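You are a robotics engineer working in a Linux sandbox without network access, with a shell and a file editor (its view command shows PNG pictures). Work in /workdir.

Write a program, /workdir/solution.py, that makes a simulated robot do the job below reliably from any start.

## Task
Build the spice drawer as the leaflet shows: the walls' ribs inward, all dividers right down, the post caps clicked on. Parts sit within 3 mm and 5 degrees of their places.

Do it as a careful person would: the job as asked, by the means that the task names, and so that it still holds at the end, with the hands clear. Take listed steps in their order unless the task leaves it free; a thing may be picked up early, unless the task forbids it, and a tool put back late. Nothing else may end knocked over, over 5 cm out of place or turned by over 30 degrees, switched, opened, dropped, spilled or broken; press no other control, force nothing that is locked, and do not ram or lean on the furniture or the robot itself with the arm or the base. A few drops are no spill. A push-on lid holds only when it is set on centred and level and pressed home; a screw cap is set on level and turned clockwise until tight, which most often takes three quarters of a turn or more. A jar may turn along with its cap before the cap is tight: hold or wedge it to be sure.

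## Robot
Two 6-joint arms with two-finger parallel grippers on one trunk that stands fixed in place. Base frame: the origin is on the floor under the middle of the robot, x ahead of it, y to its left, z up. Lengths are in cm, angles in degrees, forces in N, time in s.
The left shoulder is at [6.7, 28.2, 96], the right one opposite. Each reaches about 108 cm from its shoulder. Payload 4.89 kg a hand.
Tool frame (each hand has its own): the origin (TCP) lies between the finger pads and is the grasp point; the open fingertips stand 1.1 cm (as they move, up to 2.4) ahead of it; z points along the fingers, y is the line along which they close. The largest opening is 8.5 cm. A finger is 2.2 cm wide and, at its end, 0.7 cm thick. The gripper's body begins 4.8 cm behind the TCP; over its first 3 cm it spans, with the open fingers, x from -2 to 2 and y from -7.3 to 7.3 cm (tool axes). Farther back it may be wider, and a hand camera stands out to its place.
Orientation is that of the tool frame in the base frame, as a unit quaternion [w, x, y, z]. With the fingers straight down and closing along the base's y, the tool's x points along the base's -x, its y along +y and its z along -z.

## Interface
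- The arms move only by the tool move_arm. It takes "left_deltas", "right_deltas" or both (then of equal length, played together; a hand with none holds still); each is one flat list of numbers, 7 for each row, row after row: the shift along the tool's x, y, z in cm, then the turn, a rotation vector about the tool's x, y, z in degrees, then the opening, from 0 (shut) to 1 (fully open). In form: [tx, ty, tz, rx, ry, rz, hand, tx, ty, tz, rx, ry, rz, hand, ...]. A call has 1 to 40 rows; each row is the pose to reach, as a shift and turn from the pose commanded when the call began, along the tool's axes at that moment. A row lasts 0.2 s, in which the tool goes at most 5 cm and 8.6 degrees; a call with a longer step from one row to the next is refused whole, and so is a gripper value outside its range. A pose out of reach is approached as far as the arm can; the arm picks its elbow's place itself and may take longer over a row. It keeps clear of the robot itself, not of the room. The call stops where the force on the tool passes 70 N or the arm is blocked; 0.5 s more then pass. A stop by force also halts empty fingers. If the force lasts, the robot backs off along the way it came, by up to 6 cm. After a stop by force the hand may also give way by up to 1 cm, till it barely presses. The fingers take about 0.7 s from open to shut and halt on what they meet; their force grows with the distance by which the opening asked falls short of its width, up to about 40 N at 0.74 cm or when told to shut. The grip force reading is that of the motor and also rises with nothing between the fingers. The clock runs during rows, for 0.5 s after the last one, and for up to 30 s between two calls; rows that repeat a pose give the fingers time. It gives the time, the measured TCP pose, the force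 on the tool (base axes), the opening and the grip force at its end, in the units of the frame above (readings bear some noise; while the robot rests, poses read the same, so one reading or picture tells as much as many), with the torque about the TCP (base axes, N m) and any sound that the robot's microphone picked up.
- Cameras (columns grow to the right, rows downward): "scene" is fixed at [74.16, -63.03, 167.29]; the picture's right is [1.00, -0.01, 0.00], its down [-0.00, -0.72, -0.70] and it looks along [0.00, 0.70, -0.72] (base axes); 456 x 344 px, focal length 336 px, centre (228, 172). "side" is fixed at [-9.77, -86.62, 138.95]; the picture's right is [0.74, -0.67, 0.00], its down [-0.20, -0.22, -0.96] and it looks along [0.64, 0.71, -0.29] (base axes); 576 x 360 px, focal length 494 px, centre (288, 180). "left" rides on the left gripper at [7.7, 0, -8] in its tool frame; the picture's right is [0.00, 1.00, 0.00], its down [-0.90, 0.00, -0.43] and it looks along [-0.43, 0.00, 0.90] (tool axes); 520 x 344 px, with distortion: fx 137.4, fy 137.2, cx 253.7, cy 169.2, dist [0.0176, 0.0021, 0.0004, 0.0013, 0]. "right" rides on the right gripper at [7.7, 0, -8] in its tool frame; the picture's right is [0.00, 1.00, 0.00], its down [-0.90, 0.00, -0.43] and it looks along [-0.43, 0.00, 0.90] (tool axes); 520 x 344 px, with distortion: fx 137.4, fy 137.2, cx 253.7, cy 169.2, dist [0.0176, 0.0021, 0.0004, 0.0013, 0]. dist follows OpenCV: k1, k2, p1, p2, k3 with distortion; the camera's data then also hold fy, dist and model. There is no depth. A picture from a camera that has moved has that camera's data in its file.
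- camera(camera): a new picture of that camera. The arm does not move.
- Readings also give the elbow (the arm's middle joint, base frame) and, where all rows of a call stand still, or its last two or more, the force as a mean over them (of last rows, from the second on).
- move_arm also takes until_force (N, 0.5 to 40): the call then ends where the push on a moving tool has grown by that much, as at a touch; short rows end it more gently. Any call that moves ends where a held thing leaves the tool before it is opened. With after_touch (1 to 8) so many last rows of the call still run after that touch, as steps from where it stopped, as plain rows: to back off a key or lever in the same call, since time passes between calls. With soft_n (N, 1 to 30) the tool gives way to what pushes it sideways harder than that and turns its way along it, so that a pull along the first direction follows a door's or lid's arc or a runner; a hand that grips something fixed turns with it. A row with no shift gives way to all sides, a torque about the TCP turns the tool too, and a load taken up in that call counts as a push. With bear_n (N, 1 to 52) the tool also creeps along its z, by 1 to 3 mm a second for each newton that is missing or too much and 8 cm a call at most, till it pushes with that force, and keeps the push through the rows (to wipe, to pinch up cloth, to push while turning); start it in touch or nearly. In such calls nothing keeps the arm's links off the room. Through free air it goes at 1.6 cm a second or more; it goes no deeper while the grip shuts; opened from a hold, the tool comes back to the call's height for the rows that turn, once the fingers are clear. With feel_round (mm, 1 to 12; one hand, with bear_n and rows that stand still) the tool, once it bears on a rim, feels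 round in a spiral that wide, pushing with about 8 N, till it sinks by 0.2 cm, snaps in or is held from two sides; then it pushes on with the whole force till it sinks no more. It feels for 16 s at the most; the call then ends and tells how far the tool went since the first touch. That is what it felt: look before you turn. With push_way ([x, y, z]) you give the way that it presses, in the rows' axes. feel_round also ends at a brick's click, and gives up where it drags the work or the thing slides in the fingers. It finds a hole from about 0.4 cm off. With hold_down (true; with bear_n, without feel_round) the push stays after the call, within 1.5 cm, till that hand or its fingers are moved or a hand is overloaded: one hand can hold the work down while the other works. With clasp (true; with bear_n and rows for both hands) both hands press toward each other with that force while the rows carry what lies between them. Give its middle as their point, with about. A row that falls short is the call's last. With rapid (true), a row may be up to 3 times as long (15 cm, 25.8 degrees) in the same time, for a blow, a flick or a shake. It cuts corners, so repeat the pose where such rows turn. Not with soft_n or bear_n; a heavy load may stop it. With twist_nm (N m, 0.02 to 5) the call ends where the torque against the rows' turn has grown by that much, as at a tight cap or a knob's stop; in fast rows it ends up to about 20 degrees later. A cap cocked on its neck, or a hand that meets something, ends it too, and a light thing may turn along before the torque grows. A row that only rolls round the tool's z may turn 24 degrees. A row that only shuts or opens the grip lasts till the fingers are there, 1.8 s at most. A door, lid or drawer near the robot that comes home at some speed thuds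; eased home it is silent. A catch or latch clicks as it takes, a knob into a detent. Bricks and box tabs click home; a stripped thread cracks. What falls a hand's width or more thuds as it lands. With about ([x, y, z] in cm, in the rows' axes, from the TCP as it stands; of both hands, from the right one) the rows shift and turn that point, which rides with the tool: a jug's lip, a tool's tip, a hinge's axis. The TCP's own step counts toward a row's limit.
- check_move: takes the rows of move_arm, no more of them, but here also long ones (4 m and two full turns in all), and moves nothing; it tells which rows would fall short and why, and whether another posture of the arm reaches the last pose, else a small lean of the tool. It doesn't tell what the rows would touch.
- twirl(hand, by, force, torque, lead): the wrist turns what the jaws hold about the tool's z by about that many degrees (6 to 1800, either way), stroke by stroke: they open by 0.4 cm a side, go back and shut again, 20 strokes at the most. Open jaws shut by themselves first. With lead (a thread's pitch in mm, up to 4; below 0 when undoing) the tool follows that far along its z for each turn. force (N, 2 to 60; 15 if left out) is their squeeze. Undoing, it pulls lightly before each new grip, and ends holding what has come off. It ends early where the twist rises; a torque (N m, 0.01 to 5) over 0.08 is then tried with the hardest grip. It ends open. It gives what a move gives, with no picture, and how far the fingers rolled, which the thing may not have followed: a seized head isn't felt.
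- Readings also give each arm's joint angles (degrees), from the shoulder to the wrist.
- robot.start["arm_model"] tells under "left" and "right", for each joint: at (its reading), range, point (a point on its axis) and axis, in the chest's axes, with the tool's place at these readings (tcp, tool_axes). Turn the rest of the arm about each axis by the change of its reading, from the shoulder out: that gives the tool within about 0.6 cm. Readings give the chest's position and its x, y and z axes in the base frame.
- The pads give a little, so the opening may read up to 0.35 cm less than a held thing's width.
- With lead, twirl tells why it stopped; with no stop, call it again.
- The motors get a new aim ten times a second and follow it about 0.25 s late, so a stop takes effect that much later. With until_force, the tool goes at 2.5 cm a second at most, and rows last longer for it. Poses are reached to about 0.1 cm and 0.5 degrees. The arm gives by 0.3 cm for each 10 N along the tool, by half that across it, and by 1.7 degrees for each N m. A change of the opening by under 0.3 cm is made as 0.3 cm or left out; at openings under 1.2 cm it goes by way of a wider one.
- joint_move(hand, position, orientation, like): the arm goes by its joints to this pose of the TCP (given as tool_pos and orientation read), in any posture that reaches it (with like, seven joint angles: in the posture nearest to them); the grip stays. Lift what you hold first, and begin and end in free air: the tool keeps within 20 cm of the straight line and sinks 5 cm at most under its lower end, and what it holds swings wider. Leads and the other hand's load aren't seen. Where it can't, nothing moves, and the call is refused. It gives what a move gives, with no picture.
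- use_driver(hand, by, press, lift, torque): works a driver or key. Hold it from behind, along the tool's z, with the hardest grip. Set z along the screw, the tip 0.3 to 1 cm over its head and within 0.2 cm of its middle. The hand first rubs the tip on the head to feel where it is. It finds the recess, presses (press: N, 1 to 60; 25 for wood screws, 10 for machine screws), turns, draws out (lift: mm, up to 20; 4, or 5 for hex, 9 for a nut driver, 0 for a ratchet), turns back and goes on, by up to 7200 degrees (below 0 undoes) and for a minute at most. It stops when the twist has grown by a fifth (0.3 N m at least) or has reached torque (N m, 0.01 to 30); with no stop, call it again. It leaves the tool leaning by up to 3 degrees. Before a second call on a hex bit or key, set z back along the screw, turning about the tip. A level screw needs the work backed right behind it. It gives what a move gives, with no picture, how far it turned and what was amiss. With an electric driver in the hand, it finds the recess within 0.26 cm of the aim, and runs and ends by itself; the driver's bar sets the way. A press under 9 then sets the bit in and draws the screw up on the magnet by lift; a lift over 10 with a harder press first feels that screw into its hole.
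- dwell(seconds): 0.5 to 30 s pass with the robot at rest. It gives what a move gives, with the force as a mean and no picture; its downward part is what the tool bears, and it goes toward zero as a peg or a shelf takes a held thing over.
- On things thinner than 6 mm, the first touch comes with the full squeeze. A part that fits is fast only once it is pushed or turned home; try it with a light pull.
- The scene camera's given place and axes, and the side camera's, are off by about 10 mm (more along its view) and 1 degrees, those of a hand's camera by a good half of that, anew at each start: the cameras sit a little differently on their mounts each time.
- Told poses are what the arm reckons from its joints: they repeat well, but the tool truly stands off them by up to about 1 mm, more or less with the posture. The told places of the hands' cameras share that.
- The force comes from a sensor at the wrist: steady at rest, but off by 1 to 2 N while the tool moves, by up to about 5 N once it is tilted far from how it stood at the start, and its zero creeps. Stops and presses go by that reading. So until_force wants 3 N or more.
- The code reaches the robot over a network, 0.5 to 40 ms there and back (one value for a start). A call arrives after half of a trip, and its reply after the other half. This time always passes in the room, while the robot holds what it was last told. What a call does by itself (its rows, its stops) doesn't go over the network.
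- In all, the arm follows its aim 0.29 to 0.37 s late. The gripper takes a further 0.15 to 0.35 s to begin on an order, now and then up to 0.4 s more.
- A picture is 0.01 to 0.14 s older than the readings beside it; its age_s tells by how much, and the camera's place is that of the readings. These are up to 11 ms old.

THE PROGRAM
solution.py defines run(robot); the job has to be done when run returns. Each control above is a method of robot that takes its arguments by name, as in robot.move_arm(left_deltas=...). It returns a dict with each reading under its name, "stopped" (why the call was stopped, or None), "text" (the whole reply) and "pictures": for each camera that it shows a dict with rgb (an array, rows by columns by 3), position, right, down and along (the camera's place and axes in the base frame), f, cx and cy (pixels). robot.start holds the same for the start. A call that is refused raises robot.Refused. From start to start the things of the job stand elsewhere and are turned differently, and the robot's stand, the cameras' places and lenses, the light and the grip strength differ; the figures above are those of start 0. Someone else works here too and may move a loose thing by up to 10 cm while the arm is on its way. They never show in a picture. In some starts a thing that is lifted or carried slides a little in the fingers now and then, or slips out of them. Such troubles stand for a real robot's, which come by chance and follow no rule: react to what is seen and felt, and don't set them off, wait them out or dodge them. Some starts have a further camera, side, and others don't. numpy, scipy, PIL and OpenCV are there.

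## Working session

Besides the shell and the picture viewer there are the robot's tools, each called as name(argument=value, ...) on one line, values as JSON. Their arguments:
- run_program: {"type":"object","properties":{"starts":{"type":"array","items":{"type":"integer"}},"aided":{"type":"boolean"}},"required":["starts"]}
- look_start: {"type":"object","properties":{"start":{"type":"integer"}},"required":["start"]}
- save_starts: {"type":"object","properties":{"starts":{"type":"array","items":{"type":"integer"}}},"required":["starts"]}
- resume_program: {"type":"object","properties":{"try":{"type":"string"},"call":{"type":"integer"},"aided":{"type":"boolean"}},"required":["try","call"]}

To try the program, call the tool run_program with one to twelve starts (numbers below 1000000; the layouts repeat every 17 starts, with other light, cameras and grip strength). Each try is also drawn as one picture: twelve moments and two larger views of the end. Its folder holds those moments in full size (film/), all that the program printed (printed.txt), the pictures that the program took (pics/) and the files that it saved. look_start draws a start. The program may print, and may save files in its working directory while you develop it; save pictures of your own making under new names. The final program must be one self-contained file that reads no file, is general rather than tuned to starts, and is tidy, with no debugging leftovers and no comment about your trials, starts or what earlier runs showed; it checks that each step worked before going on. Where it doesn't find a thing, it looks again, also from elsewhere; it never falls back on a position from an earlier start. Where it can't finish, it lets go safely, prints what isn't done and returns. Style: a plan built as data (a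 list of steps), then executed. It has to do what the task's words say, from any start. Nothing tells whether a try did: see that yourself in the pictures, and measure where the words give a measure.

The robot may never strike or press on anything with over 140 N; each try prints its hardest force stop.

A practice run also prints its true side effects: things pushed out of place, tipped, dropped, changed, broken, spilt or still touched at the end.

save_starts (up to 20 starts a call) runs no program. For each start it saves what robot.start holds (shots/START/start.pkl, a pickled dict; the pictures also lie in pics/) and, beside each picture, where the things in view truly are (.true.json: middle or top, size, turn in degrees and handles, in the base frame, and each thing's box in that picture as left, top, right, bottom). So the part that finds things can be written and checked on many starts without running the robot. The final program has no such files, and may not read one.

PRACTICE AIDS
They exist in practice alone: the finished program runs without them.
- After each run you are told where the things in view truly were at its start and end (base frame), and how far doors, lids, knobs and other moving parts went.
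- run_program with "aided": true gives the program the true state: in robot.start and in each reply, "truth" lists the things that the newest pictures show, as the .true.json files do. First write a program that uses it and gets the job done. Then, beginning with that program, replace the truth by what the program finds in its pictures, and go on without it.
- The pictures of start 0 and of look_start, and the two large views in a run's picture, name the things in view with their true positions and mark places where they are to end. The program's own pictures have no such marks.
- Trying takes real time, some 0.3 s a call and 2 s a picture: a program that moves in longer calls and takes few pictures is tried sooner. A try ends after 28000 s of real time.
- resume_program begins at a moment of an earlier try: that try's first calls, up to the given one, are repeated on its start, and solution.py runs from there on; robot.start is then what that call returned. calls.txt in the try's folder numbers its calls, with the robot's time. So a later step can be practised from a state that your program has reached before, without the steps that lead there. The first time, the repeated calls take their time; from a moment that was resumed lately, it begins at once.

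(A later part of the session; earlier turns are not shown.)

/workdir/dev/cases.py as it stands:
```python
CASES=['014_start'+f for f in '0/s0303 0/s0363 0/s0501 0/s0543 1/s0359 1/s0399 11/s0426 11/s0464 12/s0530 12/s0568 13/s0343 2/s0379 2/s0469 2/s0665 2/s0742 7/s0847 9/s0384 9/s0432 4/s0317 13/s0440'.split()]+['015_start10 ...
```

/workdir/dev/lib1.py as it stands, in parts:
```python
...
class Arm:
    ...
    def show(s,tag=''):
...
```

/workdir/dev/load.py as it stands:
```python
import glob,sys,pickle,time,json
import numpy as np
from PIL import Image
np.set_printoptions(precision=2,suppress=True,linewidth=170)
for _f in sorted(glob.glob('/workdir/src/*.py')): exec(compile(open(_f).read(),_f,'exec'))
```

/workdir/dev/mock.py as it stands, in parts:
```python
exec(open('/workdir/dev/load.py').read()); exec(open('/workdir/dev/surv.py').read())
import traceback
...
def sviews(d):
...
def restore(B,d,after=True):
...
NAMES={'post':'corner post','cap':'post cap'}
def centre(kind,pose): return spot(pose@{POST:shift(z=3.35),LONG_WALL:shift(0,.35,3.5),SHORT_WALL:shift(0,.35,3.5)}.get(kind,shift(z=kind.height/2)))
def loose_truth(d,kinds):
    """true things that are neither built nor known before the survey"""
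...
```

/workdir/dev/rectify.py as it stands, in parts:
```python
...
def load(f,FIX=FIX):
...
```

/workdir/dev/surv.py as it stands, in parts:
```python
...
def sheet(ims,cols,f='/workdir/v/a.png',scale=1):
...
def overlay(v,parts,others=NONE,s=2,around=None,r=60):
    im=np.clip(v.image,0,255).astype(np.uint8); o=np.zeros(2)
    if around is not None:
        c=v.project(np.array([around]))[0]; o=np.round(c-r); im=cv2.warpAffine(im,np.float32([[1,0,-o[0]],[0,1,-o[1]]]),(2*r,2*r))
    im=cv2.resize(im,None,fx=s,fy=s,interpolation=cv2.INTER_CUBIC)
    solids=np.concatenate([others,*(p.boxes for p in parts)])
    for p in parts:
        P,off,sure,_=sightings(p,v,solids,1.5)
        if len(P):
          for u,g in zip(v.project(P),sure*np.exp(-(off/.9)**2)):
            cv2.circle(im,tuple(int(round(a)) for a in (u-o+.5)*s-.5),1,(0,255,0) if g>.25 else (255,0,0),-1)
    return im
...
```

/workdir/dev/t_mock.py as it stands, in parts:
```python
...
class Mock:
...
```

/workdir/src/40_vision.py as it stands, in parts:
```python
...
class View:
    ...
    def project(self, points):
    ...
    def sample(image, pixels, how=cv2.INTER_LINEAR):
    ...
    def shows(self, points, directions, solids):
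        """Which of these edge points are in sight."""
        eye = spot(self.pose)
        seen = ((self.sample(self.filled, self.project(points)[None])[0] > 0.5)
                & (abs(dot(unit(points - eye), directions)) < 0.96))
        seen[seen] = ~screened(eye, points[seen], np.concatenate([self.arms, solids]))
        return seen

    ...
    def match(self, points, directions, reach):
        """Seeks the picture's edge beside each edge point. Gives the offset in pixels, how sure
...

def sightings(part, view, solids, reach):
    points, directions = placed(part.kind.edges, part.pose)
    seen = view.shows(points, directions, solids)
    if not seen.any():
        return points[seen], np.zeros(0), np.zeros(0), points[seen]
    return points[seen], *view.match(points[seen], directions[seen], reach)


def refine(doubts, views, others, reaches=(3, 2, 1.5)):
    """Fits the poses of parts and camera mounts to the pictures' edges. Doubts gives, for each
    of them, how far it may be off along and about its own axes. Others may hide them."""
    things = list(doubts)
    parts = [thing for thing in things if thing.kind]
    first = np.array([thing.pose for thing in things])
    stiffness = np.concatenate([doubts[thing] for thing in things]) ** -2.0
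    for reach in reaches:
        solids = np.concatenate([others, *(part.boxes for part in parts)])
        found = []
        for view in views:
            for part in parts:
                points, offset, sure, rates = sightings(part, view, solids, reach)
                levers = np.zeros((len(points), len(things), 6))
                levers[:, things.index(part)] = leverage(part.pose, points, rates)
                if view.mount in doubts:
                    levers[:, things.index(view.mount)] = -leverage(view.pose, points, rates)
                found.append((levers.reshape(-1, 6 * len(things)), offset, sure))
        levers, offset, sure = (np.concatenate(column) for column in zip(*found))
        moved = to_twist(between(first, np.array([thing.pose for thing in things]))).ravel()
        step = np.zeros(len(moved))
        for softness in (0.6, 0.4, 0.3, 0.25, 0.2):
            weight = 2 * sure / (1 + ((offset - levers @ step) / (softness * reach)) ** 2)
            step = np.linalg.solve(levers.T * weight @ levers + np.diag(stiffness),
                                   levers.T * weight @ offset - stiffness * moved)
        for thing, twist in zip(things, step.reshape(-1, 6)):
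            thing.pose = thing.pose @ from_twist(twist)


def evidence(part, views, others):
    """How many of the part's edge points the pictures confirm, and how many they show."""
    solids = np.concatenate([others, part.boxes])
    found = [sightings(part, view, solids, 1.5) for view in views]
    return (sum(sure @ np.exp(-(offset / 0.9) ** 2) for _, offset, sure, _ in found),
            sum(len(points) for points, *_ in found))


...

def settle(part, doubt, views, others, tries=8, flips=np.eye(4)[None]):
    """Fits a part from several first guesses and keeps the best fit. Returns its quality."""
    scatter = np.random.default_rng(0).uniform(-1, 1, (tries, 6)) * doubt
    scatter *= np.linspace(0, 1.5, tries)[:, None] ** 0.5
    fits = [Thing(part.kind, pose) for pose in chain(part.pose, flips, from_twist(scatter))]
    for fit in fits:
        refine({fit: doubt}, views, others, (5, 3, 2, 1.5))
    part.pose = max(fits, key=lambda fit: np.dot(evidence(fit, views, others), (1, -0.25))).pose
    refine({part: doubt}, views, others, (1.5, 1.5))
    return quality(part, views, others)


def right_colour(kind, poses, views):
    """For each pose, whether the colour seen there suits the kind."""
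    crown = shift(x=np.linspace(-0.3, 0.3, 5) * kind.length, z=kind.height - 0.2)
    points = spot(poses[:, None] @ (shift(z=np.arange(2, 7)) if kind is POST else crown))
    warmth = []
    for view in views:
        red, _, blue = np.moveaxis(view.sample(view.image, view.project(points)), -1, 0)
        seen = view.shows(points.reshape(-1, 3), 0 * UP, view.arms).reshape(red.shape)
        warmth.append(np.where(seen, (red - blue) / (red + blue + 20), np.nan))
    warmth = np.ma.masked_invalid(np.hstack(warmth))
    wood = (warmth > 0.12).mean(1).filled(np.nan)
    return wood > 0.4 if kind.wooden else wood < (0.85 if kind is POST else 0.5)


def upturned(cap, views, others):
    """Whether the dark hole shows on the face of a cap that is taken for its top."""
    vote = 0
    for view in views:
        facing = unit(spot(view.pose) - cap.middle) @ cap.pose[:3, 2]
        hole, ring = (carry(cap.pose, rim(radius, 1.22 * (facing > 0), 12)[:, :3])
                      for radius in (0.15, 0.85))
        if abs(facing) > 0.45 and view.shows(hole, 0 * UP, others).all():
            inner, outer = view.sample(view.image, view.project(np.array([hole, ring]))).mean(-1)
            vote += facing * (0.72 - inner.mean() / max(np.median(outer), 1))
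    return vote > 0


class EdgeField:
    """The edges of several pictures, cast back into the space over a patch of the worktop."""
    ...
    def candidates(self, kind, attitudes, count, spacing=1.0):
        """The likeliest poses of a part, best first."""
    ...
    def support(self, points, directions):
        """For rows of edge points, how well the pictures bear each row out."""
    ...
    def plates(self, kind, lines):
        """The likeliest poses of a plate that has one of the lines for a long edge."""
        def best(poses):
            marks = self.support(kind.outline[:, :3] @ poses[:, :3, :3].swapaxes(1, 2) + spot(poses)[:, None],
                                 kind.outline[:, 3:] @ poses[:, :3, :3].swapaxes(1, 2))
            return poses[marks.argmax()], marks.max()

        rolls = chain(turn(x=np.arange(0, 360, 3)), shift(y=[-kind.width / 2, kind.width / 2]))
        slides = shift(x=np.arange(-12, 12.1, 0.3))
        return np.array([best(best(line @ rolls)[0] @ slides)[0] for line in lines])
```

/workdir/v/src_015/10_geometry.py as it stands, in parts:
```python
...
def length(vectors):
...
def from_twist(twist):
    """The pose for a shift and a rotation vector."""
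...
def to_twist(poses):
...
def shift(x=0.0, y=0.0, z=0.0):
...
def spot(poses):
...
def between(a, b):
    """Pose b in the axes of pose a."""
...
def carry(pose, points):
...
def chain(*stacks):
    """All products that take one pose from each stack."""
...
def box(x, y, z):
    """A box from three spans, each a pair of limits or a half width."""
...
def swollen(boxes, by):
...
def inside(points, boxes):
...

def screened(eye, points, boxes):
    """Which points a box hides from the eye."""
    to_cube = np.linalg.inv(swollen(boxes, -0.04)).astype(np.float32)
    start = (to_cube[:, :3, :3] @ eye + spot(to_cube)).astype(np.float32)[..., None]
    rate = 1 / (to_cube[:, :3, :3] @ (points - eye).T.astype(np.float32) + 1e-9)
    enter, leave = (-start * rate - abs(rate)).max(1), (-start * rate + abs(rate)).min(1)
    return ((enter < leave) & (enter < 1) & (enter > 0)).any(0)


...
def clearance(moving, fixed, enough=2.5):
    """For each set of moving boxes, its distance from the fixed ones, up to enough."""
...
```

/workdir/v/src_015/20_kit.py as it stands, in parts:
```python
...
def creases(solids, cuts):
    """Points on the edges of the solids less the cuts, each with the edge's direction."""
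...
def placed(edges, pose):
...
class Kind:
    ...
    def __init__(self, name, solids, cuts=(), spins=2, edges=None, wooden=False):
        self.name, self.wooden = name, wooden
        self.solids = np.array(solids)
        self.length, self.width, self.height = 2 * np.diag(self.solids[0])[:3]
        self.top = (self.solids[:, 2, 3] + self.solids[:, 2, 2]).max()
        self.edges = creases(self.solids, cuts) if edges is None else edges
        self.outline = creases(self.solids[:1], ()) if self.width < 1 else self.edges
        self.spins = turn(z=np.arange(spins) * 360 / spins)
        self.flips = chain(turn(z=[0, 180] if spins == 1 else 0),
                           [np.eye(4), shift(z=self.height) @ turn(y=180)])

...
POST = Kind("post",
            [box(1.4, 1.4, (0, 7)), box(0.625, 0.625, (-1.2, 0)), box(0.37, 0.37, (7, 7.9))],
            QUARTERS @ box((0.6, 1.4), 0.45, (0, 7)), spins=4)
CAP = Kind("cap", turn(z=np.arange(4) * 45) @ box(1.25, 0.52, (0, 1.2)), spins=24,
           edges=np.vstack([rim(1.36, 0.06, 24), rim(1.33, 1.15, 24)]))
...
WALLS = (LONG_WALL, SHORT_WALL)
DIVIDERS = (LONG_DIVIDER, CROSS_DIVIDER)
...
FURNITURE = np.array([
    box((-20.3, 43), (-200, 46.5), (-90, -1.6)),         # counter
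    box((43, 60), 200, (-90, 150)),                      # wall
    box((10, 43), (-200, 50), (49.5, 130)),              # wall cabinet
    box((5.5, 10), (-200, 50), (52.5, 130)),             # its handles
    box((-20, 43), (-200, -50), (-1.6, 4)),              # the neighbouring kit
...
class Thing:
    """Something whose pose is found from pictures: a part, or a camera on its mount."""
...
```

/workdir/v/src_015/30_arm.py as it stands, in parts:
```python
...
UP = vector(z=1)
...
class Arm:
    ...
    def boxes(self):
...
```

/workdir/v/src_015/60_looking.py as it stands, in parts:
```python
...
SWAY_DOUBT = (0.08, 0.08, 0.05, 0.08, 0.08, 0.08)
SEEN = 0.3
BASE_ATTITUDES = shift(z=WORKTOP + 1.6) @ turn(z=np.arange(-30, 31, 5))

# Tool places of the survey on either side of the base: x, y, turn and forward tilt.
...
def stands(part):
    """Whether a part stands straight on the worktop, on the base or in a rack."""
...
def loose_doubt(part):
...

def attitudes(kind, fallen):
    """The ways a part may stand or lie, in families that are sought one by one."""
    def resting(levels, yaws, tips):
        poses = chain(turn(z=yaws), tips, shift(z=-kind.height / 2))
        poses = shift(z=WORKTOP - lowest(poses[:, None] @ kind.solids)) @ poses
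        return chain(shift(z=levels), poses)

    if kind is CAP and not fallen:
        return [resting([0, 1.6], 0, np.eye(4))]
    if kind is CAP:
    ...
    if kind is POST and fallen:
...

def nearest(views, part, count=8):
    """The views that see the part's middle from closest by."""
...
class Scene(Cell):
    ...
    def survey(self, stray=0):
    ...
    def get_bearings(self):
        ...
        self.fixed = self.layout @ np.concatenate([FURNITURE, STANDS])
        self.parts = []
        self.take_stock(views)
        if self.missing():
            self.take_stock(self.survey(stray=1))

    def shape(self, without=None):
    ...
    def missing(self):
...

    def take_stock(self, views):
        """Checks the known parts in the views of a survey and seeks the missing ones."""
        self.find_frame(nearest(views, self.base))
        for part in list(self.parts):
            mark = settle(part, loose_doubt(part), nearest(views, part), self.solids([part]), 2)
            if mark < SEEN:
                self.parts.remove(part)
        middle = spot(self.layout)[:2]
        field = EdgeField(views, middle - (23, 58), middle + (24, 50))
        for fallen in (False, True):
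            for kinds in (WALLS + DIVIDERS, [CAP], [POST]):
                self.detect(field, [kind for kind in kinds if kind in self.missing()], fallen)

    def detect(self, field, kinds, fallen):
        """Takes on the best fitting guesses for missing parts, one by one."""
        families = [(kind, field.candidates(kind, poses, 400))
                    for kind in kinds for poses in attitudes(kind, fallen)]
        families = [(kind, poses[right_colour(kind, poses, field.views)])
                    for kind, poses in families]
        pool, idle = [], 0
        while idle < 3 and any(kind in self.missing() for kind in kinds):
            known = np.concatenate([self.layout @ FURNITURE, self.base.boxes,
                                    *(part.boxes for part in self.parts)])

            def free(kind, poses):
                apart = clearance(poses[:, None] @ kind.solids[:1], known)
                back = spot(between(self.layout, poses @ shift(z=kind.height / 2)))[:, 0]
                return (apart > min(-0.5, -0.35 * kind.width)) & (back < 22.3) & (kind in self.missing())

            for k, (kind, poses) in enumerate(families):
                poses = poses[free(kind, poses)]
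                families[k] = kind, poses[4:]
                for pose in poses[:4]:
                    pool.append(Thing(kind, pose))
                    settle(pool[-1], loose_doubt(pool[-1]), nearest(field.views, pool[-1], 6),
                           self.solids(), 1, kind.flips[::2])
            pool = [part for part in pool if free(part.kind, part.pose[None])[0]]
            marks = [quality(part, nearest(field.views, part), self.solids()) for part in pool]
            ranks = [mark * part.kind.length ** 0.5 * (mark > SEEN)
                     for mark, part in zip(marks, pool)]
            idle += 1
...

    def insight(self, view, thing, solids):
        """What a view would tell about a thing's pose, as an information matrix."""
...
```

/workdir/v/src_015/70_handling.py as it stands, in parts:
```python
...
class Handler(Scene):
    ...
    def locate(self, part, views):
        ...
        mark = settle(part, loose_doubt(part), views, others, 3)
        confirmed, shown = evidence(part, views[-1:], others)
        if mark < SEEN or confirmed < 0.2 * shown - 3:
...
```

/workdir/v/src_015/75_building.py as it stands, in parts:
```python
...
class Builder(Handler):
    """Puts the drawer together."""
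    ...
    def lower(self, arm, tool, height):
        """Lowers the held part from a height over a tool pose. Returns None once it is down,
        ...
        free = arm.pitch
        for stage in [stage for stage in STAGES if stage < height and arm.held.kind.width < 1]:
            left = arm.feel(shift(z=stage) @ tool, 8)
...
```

```bash
cd /workdir; export OMP_NUM_THREADS=1 OPENBLAS_NUM_THREADS=1; cat > /tmp/ed.py <<'P'
def sub(f,a,b):
    s=open(f).read(); assert s.count(a)==1,(f,a,s.count(a)); open(f,'w').write(s.replace(a,b))
def span(f,a,b,new):
    s=open(f).read(); assert s.count(a)==1,(f,a); i=s.index(a); j=s.index(b,i+1) if b else len(s); open(f,'w').write(s[:i]+new+s[j:])
P
python - <<'P'
exec(open('/tmp/ed.py').read())
V='src/40_vision.py'; L='src/60_looking.py'; H='src/70_handling.py'
sub('src/20_kit.py','''        self.outline = creases(self.solids[:1], ()) if self.width < 1 else self.edges
''','''        self.plate = self.width < 1
        self.outline = creases(self.solids[:1], ()) if self.plate else self.edges
''')
span(V,'def sightings(','def refine(','''def sightings(pose, edges, view, solids, reach):
    points, directions = placed(edges, pose)
    seen = view.shows(points, directions, solids)
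    if not seen.any():
        return points[seen], np.zeros(0), np.zeros(0), points[seen]
    return points[seen], *view.match(points[seen], directions[seen], reach)


''')
sub(V,'sightings(part, view, solids, reach)','sightings(part.pose, part.kind.edges, view, solids, reach)')
span(V,'def evidence(','def settle(','''def evidence(part, edges, views, others):
    """How many of the part's edge points the pictures confirm, and how many they show."""
    solids = np.concatenate([others, part.boxes])
    found = [sightings(part.pose, edges, view, solids, 1.5) for view in views]
    return (sum(sure @ np.exp(-(offset / 0.9) ** 2) for _, offset, sure, _ in found),
            sum(len(points) for points, *_ in found))


def quality(part, views, others):
    """The confirmed share of a part's edges, or of a plate's outline where that is clearer."""
    counts = [evidence(part, edges, views, others)
              for edges in (part.kind.edges, part.kind.outline)[:1 + part.kind.plate]]
    return max(confirmed / (shown + 10) for confirmed, shown in counts)


''')
span(V,'def settle(','def right_colour(','''def settle(part, doubt, views, others, tries, moves=np.eye(4)):
    """Fits a part from first guesses around each of the moves and keeps the best fit. Returns
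    its quality."""
    scatter = np.random.default_rng(0).uniform(-1, 1, (tries, 6)) * doubt
    scatter *= np.linspace(0, 1.5, tries)[:, None] ** 0.5
    fits = [Thing(part.kind, pose) for pose in chain(part.pose, moves, from_twist(scatter))]
    for fit in fits:
        refine({fit: doubt}, views, others, (5, 3, 2, 1.5))
    counts = np.array([evidence(fit, part.kind.edges, views, others) for fit in fits])
    part.pose = fits[np.argmax(counts @ (1, -0.25))].pose
    refine({part: doubt}, views, others, (1.5, 1.5))
    return quality(part, views, others)


def reconsider(part, doubt, views, others, tries, moves):
    """Fits a part where it is thought to be, unless it fits clearly better after one of the
    moves. Returns the quality of the fit."""
    rival = Thing(part.kind, part.pose)
    mark = settle(part, doubt, views, others, tries)
    better = settle(rival, doubt, views, others, 1, moves)
    if better > 1.15 * mark:
        part.pose, mark = rival.pose, better
    return mark


''')
sub(V,'''        return np.array([best(best(line @ rolls)[0] @ slides)[0] for line in lines])
''','''        poses = np.reshape([best(best(line @ rolls) @ slides) for line in lines], (-1, 4, 4))
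        return poses @ kind.flips[1 * (poses[:, 2, 2] < 0)]
''')
sub(V,'''            marks = self.support(kind.outline[:, :3] @ poses[:, :3, :3].swapaxes(1, 2) + spot(poses)[:, None],
                                 kind.outline[:, 3:] @ poses[:, :3, :3].swapaxes(1, 2))
            return poses[marks.argmax()], marks.max()
''','''            axes = poses[:, :3, :3].swapaxes(1, 2)
            points = kind.outline[:, :3] @ axes + spot(poses)[:, None]
            return poses[self.support(points, kind.outline[:, 3:] @ axes).argmax()]
''')
span(V,'def right_colour(','def upturned(','''def right_colour(kind, poses, views):
    """For each pose, whether the colour seen there suits the kind: wood, or else grey, which is
    dark but for the posts."""
    crown = shift(x=np.linspace(-0.3, 0.3, 5) * kind.length, z=kind.height - 0.2)
    points = spot(poses[:, None] @ (shift(z=np.arange(2, 7)) if kind is POST else crown))
    shown, suited = 0, 0
    for view in views if len(poses) else ():
        red, _, blue = np.moveaxis(view.sample(view.image, view.project(points)), -1, 0)
        seen = view.shows(points.reshape(-1, 3), 0 * UP, view.arms).reshape(red.shape)
        wood = red - blue > 0.12 * (red + blue + 20)
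        suits = wood if kind.wooden else ~wood & ((red + blue < 300) | (kind is POST))
        shown, suited = shown + seen.sum(1), suited + (seen & suits).sum(1)
    return np.broadcast_to(suited > (0.15 if kind is POST else 0.4) * shown, len(poses))


''')
span(L,'    def take_stock(self','    def insight(','''    def take_stock(self, views):
        """Checks the known parts in the views of a survey and seeks the missing ones."""
        for part in list(self.parts):
            near, others = nearest(views, part), self.solids([part])
            if reconsider(part, loose_doubt(part), near, others, 2, slides(part.kind)) < SEEN:
                self.parts.remove(part)
        middle = spot(self.layout)[:2]
        field = EdgeField(views, middle - (26, 58), middle + (24, 52))
        for kinds in (WALLS + DIVIDERS, [CAP], [POST]):
            self.detect(field, kinds)

    def guesses(self, field, kinds, fallen):
        """Families of likely poses for the missing ones of these kinds, each best first."""
        kinds = [kind for kind in kinds if kind in self.missing()]
        families = [(kind, field.candidates(kind, poses, 400))
                    for kind in kinds for poses in attitudes(kind, fallen)]
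        if fallen and kinds and kinds[0].plate:
            lines = field.lines(120)
            points = spot(chain(lines, shift(x=np.linspace(-4, 4, 5))))
            new = lines[inside(points, swollen(self.solids(), 0.3)).reshape(-1, 5).sum(1) < 3]
            families += [(kind, field.plates(kind, new[k:32:2])) for kind in kinds for k in (0, 1)]
        return [(kind, poses[right_colour(kind, poses, field.views)]) for kind, poses in families]

    def possible(self, kind, poses):
        """At which of the poses there is room for a missing part of this kind."""
        known = np.concatenate([self.layout @ FURNITURE, self.base.boxes,
                                *(part.boxes for part in self.parts)])
        cores = poses[:, None] @ kind.solids[0] @ box(0.85 if kind.plate else 1, 1, 1)
        return ((clearance(cores, known) > min(-0.5, -0.35 * kind.width))
                & (spot(between(self.layout, cores))[:, 0, 0] < 22.3) & (kind in self.missing()))

    def detect(self, field, kinds):
        """Takes on the best fitting guesses for missing parts, one by one. While none fits well
        enough, the search grows wider and the bar lower."""
        families, pool, misses = self.guesses(field, kinds, False), [], 0
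        while misses < len(BARS) and any(kind in self.missing() for kind in kinds):
            for k, (kind, poses) in enumerate(families):
                poses = poses[self.possible(kind, poses)]
                families[k] = kind, poses[4:]
                for pose in poses[:4]:
                    pool.append(Thing(kind, pose))
                    settle(pool[-1], loose_doubt(pool[-1]), nearest(field.views, pool[-1], 6),
                           self.solids(), 1, kind.flips[::2])
            pool = [part for part in pool if self.possible(part.kind, part.pose[None])[0]]
            marks = [quality(part, nearest(field.views, part), self.solids()) for part in pool]
            bar = BARS[misses] * (0.75 if POST in kinds else 1)
            ranks = [mark * part.kind.length ** 0.5 * (mark > max(bar, SEEN))
                     for mark, part in zip(marks, pool)]
            if any(ranks):
                part = pool.pop(np.argmax(ranks))
                settle(part, loose_doubt(part), nearest(field.views, part), self.solids(), 6,
                       part.kind.flips[::2] if stands(part) else part.kind.flips)
                self.parts.append(part)
            else:
                misses += 1
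                if misses == 2:
                    families += self.guesses(field, kinds, True)

''')
sub(L,'SEEN = 0.3\n','SEEN = 0.3\nBARS = (0.5, 0.48, 0.48, 0.44, 0.4, 0.36, SEEN)\n')
sub(L,'def attitudes(','''def slides(kind):
    """Shifts of a part along itself, at which many of its edges would still fit."""
    return shift(x=np.array([-5, -3, -1.5, 1.5, 3, 5]) * kind.length / 25)


def attitudes(''')
sub(L,'''        self.parts = []
        self.take_stock(views)
        if self.missing():
            self.take_stock(self.survey(stray=1))
''','''        self.parts = []
        self.take_stock(views)
        if self.missing():
            self.take_stock(self.survey(stray=1))
''')
sub(H,'evidence(part, views[-1:], others)','evidence(part, part.kind.outline, views[-1:], others)')
sub('dev/x_log.py','evidence(part, views[-1:]','evidence(part, part.kind.outline, views[-1:]')
sub('dev/surv.py','sightings(p,v,solids,1.5)','sightings(p.pose,p.kind.edges,v,solids,1.5)')
P
sed -i 's/kind.width < 1/kind.plate/' src/75_building.py
cat > dev/t_sv.py <<'P'
# re-run take_stock on survey dumps: python t_sv.py part-index nparts pattern...
exec(open('/workdir/dev/mock.py').read()); exec(open('/workdir/dev/cases.py').read())
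fs=[f'/workdir/runs/{c}.pkl' for c in CASES] if sys.argv[2]=='cases' else sorted(f for p in sys.argv[2:] for f in glob.glob(f'/workdir/runs/{p}.pkl'))
for f in fs[int(sys.argv[1])::2]:
    d=pickle.load(open(f,'rb')); V=sviews(d); B=restore(Builder(Mock(0)),d,False); B.base.pose=d['base1']; old=list(B.parts)
    t=time.time(); B.take_stock(V); out=[]
    for p in B.parts:
        T=[np.array(x['centre']) for x in d['truth'] if x['name']==NAMES.get(p.kind.name,p.kind.name)]
        e=length(np.array(T)-centre(p.kind,p.pose)).min()
        if p.kind is CAP and e>.5: e=-min([length(spot(q)-spot(p.pose)) for k,q in d['parts1'] if k=='cap'],default=9)
        if abs(e)>.45 or (p not in old and old): out.append(f"{p.kind.name}:{e:.1f}/q{quality(p,nearest(V,p),B.solids([p])):.2f}/up{p.pose[2,2]:.2f}")
    print(f[14:-4],round(time.time()-t),'missing',[k.name for k in B.missing()],*out,flush=True)
P
cat > dev/both.sh <<'P'
#!/bin/bash
export OMP_NUM_THREADS=1 OPENBLAS_NUM_THREADS=1; cd /workdir; s=$1; shift; python $s 0 "$@" > /tmp/o0 2>&1 & python $s 1 "$@" > /tmp/o1 2>&1; wait; cat /tmp/o0 /tmp/o1 | sort
P
chmod +x dev/both.sh; timeout 570 dev/both.sh dev/t_sv.py cases
```

```text
014_start0/s0303 21 missing [] long wall:0.2/q0.66/up0.03
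014_start0/s0363 19 missing [] long wall:0.2/q0.55/up0.00 cap:-0.0/q0.64/up1.00 cap:-0.0/q0.60/up1.00
014_start0/s0501 27 missing [] short wall:0.2/q0.54/up0.00 cap:-3.8/q0.72/up0.83
014_start0/s0543 27 missing [] short wall:0.2/q0.56/up0.01
014_start1/s0359 28 missing [] long wall:0.0/q0.56/up0.87
014_start1/s0399 24 missing [] long wall:68.4/q0.33/up-0.05 long wall:0.1/q0.55/up0.87
014_start11/s0426 19 missing [] short wall:0.1/q0.64/up0.90
014_start11/s0464 24 missing [] short wall:19.7/q0.52/up1.00
014_start12/s0530 23 missing [] short wall:0.1/q0.56/up0.01
014_start12/s0568 23 missing [] short wall:55.5/q0.30/up0.98
014_start13/s0343 23 missing [] long wall:0.2/q0.64/up0.02 cap:0.1/q0.64/up1.00
014_start13/s0440 23 missing [] long wall:53.2/q0.48/up0.16
014_start2/s0379 27 missing [] long wall:0.1/q0.57/up1.00
014_start2/s0469 29 missing [] short wall:0.1/q0.58/up-0.62
014_start2/s0665 7 missing [] short wall:20.7/q0.45/up0.15
014_start2/s0742 21 missing [] short wall:0.0/q0.55/up-0.01
014_start4/s0317 20 missing [] long wall:65.9/q0.42/up0.99
014_start7/s0847 27 missing [] short wall:0.0/q0.56/up-0.16
014_start9/s0384 20 missing [] long wall:0.1/q0.64/up0.64 cap:-0.0/q0.68/up1.00
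014_start9/s0432 28 missing [] long wall:5.9/q0.50/up0.64
015_start103/s0383 10 missing [] long wall:0.2/q0.52/up1.00
015_start108/s0761 16 missing [] long divider:25.2/q0.63/up-0.26
015_start110/s0372 7 missing [] short wall:0.1/q0.67/up1.00
```

```bash
cd /workdir; export OMP_NUM_THREADS=1 OPENBLAS_NUM_THREADS=1; cat > dev/t_tmp.py <<'P'
exec(open('/workdir/dev/mock.py').read())
ims=[]
for f in ('014_start11/s0464','014_start12/s0568','014_start9/s0432','015_start108/s0761'):
    d=pickle.load(open(f'/workdir/runs/{f}.pkl','rb')); V=sviews(d); B=restore(Builder(Mock(0)),d,False); B.base.pose=d['base1']; old=list(B.parts)
    k,c,t=loose_truth(d,WALLS+DIVIDERS)[-1]; m=spot(B.layout)[:2]; B.detect(EdgeField(V,m-(26,58),m+(24,52)),WALLS+DIVIDERS); p=B.parts[-1]
    print(f,to_twist(between(B.layout,p.pose)),[np.round(evidence(p,e,nearest(V,p),B.solids([p]))) for e in (k.edges,k.outline)])
    def best(c):
        return sorted(V,key=lambda v:length((v.project(c[None])[0]-(254,120))/(200,110))+length(spot(v.pose)-c)/40)
    ims+=[overlay(v,[p],B.solids([p]),2,cc,95) for cc in (p.middle,c) for v in best(cc)[:2]]
sheet(ims,4)
P
python dev/t_tmp.py
```

```text
014_start11/s0464 [  3.98  -0.37  -1.31   4.31  -4.08 -89.58] [array([160., 305.]), array([ 58., 102.])]
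014_start12/s0568 [ 0.48 46.38 -1.05 10.82  0.01 -0.06] [array([147., 487.]), array([ 73., 272.])]
014_start9/s0432 [-5.41 20.41 -1.48 50.45 -3.88 -8.12] [array([ 611., 1593.]), array([160., 311.])]
015_start108/s0761 [ 22.39   5.59  -1.43  79.74 -80.35 -61.67] [array([ 78., 114.]), array([ 78., 114.])]
```

View /workdir/v/a.png

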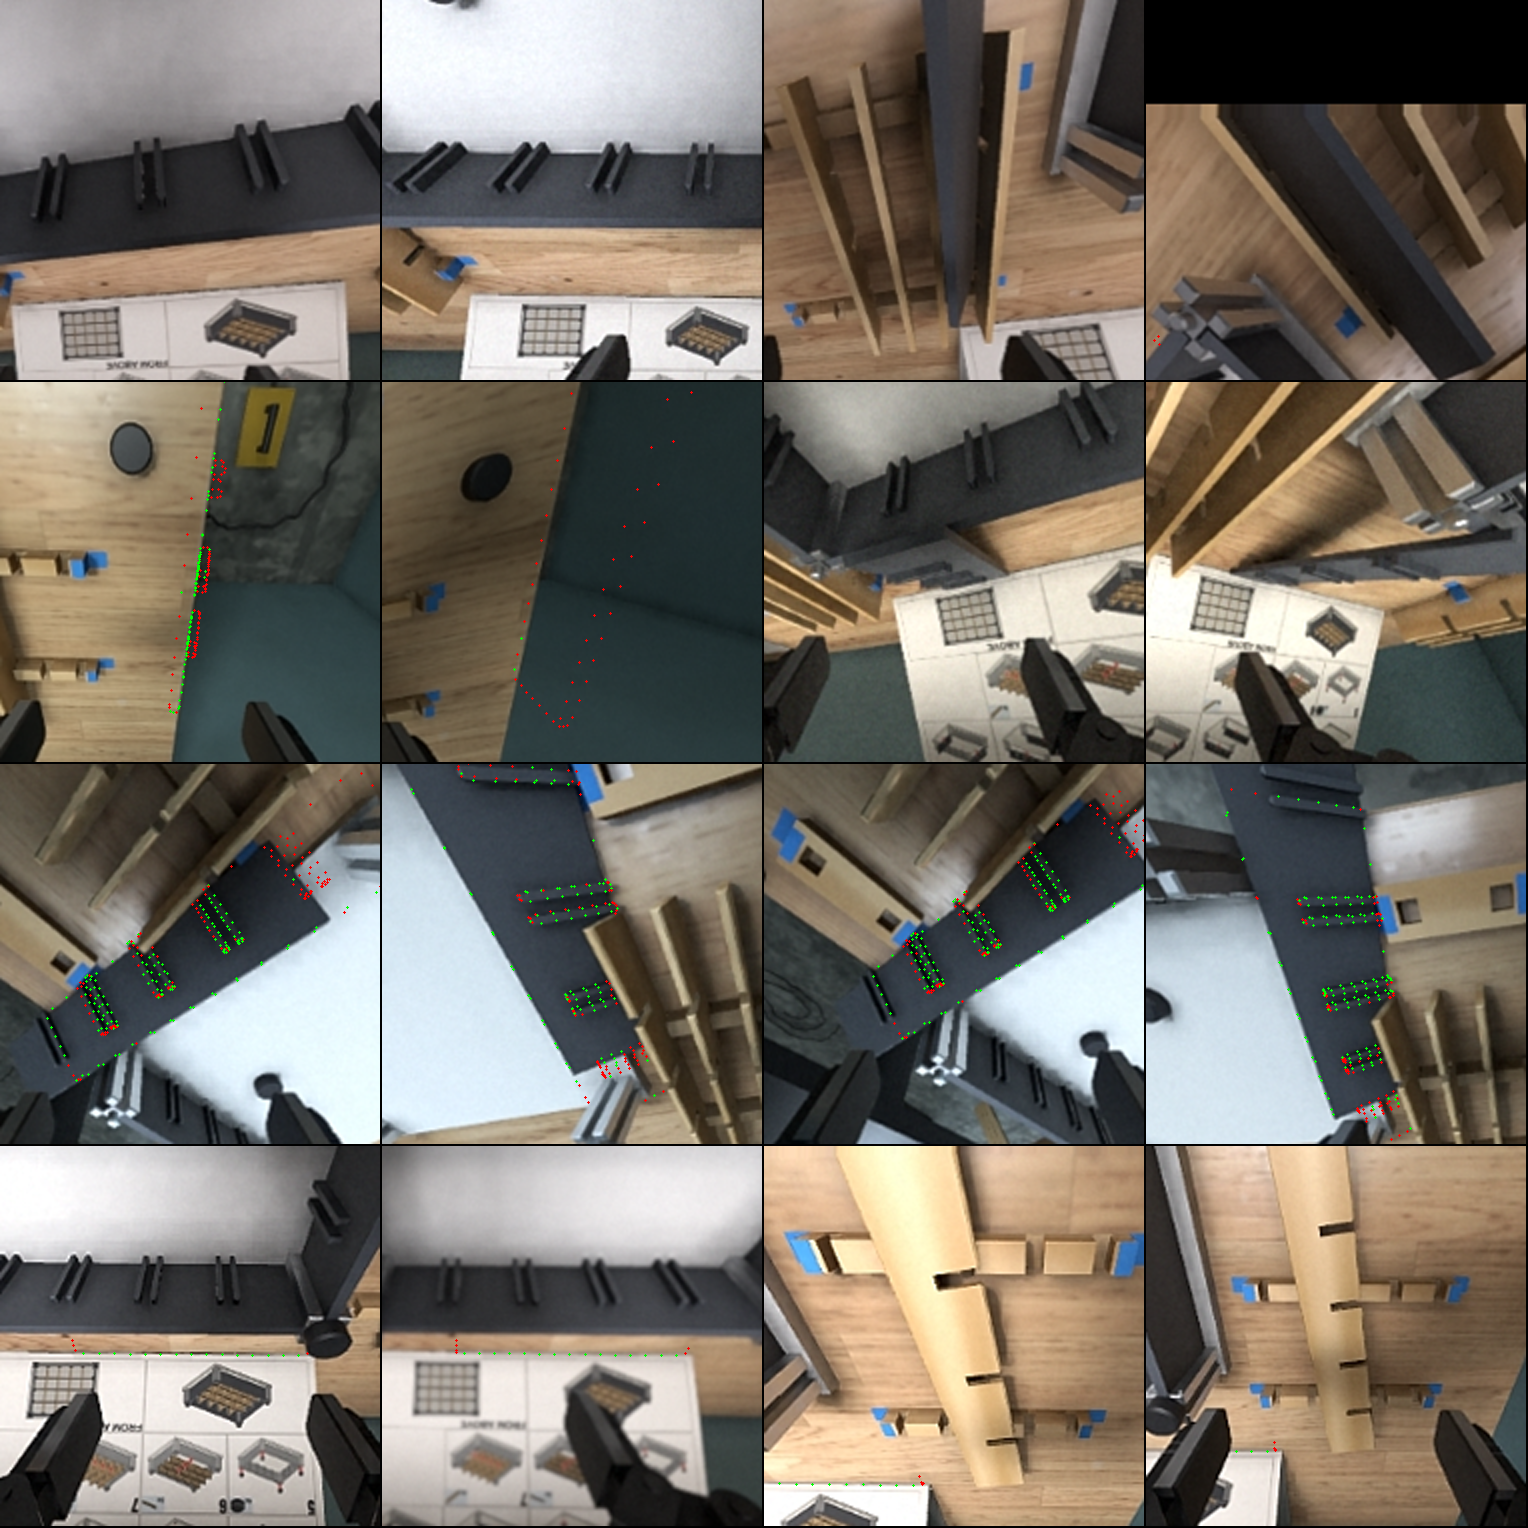

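```bash
cd /workdir; export OMP_NUM_THREADS=1 OPENBLAS_NUM_THREADS=1; python - <<'P'
exec(open('/tmp/ed.py').read())
V='src/40_vision.py'; L='src/60_looking.py'; H='src/70_handling.py'
sub('src/10_geometry.py','def screened(','''def near_edges(points, boxes, distance):
    """Which points lie within about that distance of an edge of a box."""
    to_cube = np.linalg.inv(boxes)
    halves = np.linalg.norm(boxes[:, :3, :3], axis=1)[..., None]
    outside = (abs(to_cube[:, :3, :3] @ points.T + spot(to_cube)[..., None]) - 1) * halves
    return ((outside < distance).all(1) & ((outside > -distance).sum(1) > 1)).any(0)


def screened(''')
sub(V,'def settle(','''def novelty(part, views, others):
    """The share of a part's outline that the pictures confirm and no other solid explains."""
    edges = part.kind.outline
    borrowed = near_edges(carry(part.pose, edges[:, :3]), others, 0.7)
    confirmed, shown = evidence(part, edges[~borrowed], views, others)
    return confirmed / (shown + evidence(part, edges[borrowed], views, others)[1] + 10)


def settle(''')
sub(V,'''        eye = spot(self.pose)
        seen = (''','''        if not len(points):
            return np.zeros(0, bool)
        eye = spot(self.pose)
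        seen = (''')
sub(V,'for view in views if len(poses) else ():','for view in views if len(poses) else ():')
sub(L,'marks = [quality(part, nearest(field.views, part), self.solids()) for part in pool]','marks = [novelty(part, nearest(field.views, part), self.solids()) for part in pool]')
sub(L,'''                settle(part, loose_doubt(part), nearest(field.views, part), self.solids(), 6,
                       part.kind.flips[::2] if stands(part) else part.kind.flips)
''','''                near, others, flips = nearest(field.views, part), self.solids(), part.kind.flips
                if misses > 1:
                    reconsider(part, loose_doubt(part), near, others, 1, slides(part.kind))
                settle(part, loose_doubt(part), near, others, 6, flips[::1 + stands(part)])
''')
sub(L,'''    return shift(x=np.array([-5, -3, -1.5, 1.5, 3, 5]) * kind.length / 25)
''','''    return shift(x=1.46 * np.r_[-4:0, 1:5] if kind.plate else [-0.6, 0.6])
''')
P
sed -i 's/q{quality(p,nearest(V,p),B.solids(\[p\])):.2f}/q{quality(p,nearest(V,p),B.solids([p])):.2f},{novelty(p,nearest(V,p),B.solids([p])):.2f}/' dev/t_sv.py; timeout 575 dev/both.sh dev/t_sv.py cases
```

```text
014_start0/s0303 29 missing [] long wall:0.2/q0.66,0.65/up0.03
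014_start0/s0363 31 missing [] long wall:0.2/q0.55,0.46/up0.00 cap:-0.0/q0.64,0.64/up1.00 cap:-0.0/q0.60,0.47/up1.00
014_start0/s0501 28 missing [] short wall:0.2/q0.54,0.51/up0.00 cap:-3.9/q0.73,0.67/up-0.82
014_start0/s0543 26 missing [] short wall:0.2/q0.56,0.54/up0.01
014_start1/s0359 31 missing [] long wall:0.0/q0.56,0.49/up0.87
014_start1/s0399 28 missing [] long wall:68.4/q0.33,0.15/up-0.05 long wall:0.1/q0.55,0.55/up0.87
014_start11/s0426 21 missing [] short wall:0.1/q0.64,0.60/up0.90
014_start11/s0464 25 missing [] short wall:19.5/q0.52,0.43/up1.00
014_start12/s0530 26 missing [] short wall:0.1/q0.56,0.45/up0.01
014_start12/s0568 31 missing ['short wall']
014_start13/s0343 25 missing [] long wall:0.2/q0.64,0.63/up0.02 cap:0.1/q0.64,0.52/up1.00
014_start13/s0440 32 missing [] long wall:30.3/q0.25,0.25/up0.02
014_start2/s0379 28 missing [] long wall:0.1/q0.57,0.56/up1.00
014_start2/s0469 26 missing [] short wall:0.1/q0.58,0.48/up-0.62
014_start2/s0665 6 missing [] short wall:20.7/q0.45,0.05/up0.15
014_start2/s0742 29 missing [] short wall:0.0/q0.55,0.47/up-0.01
014_start4/s0317 31 missing [] long wall:66.3/q0.42,0.39/up0.98
014_start7/s0847 24 missing [] short wall:0.0/q0.56,0.56/up-0.16
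014_start9/s0384 30 missing [] long wall:0.1/q0.64,0.57/up0.64 cap:-0.0/q0.68,0.68/up1.00
014_start9/s0432 34 missing [] long wall:0.1/q0.65,0.60/up0.63
015_start103/s0383 9 missing [] long wall:0.2/q0.52,0.52/up1.00
015_start108/s0761 21 missing [] long divider:0.1/q0.66,0.54/up0.01
015_start110/s0372 11 missing [] short wall:0.1/q0.67,0.67/up1.00
```

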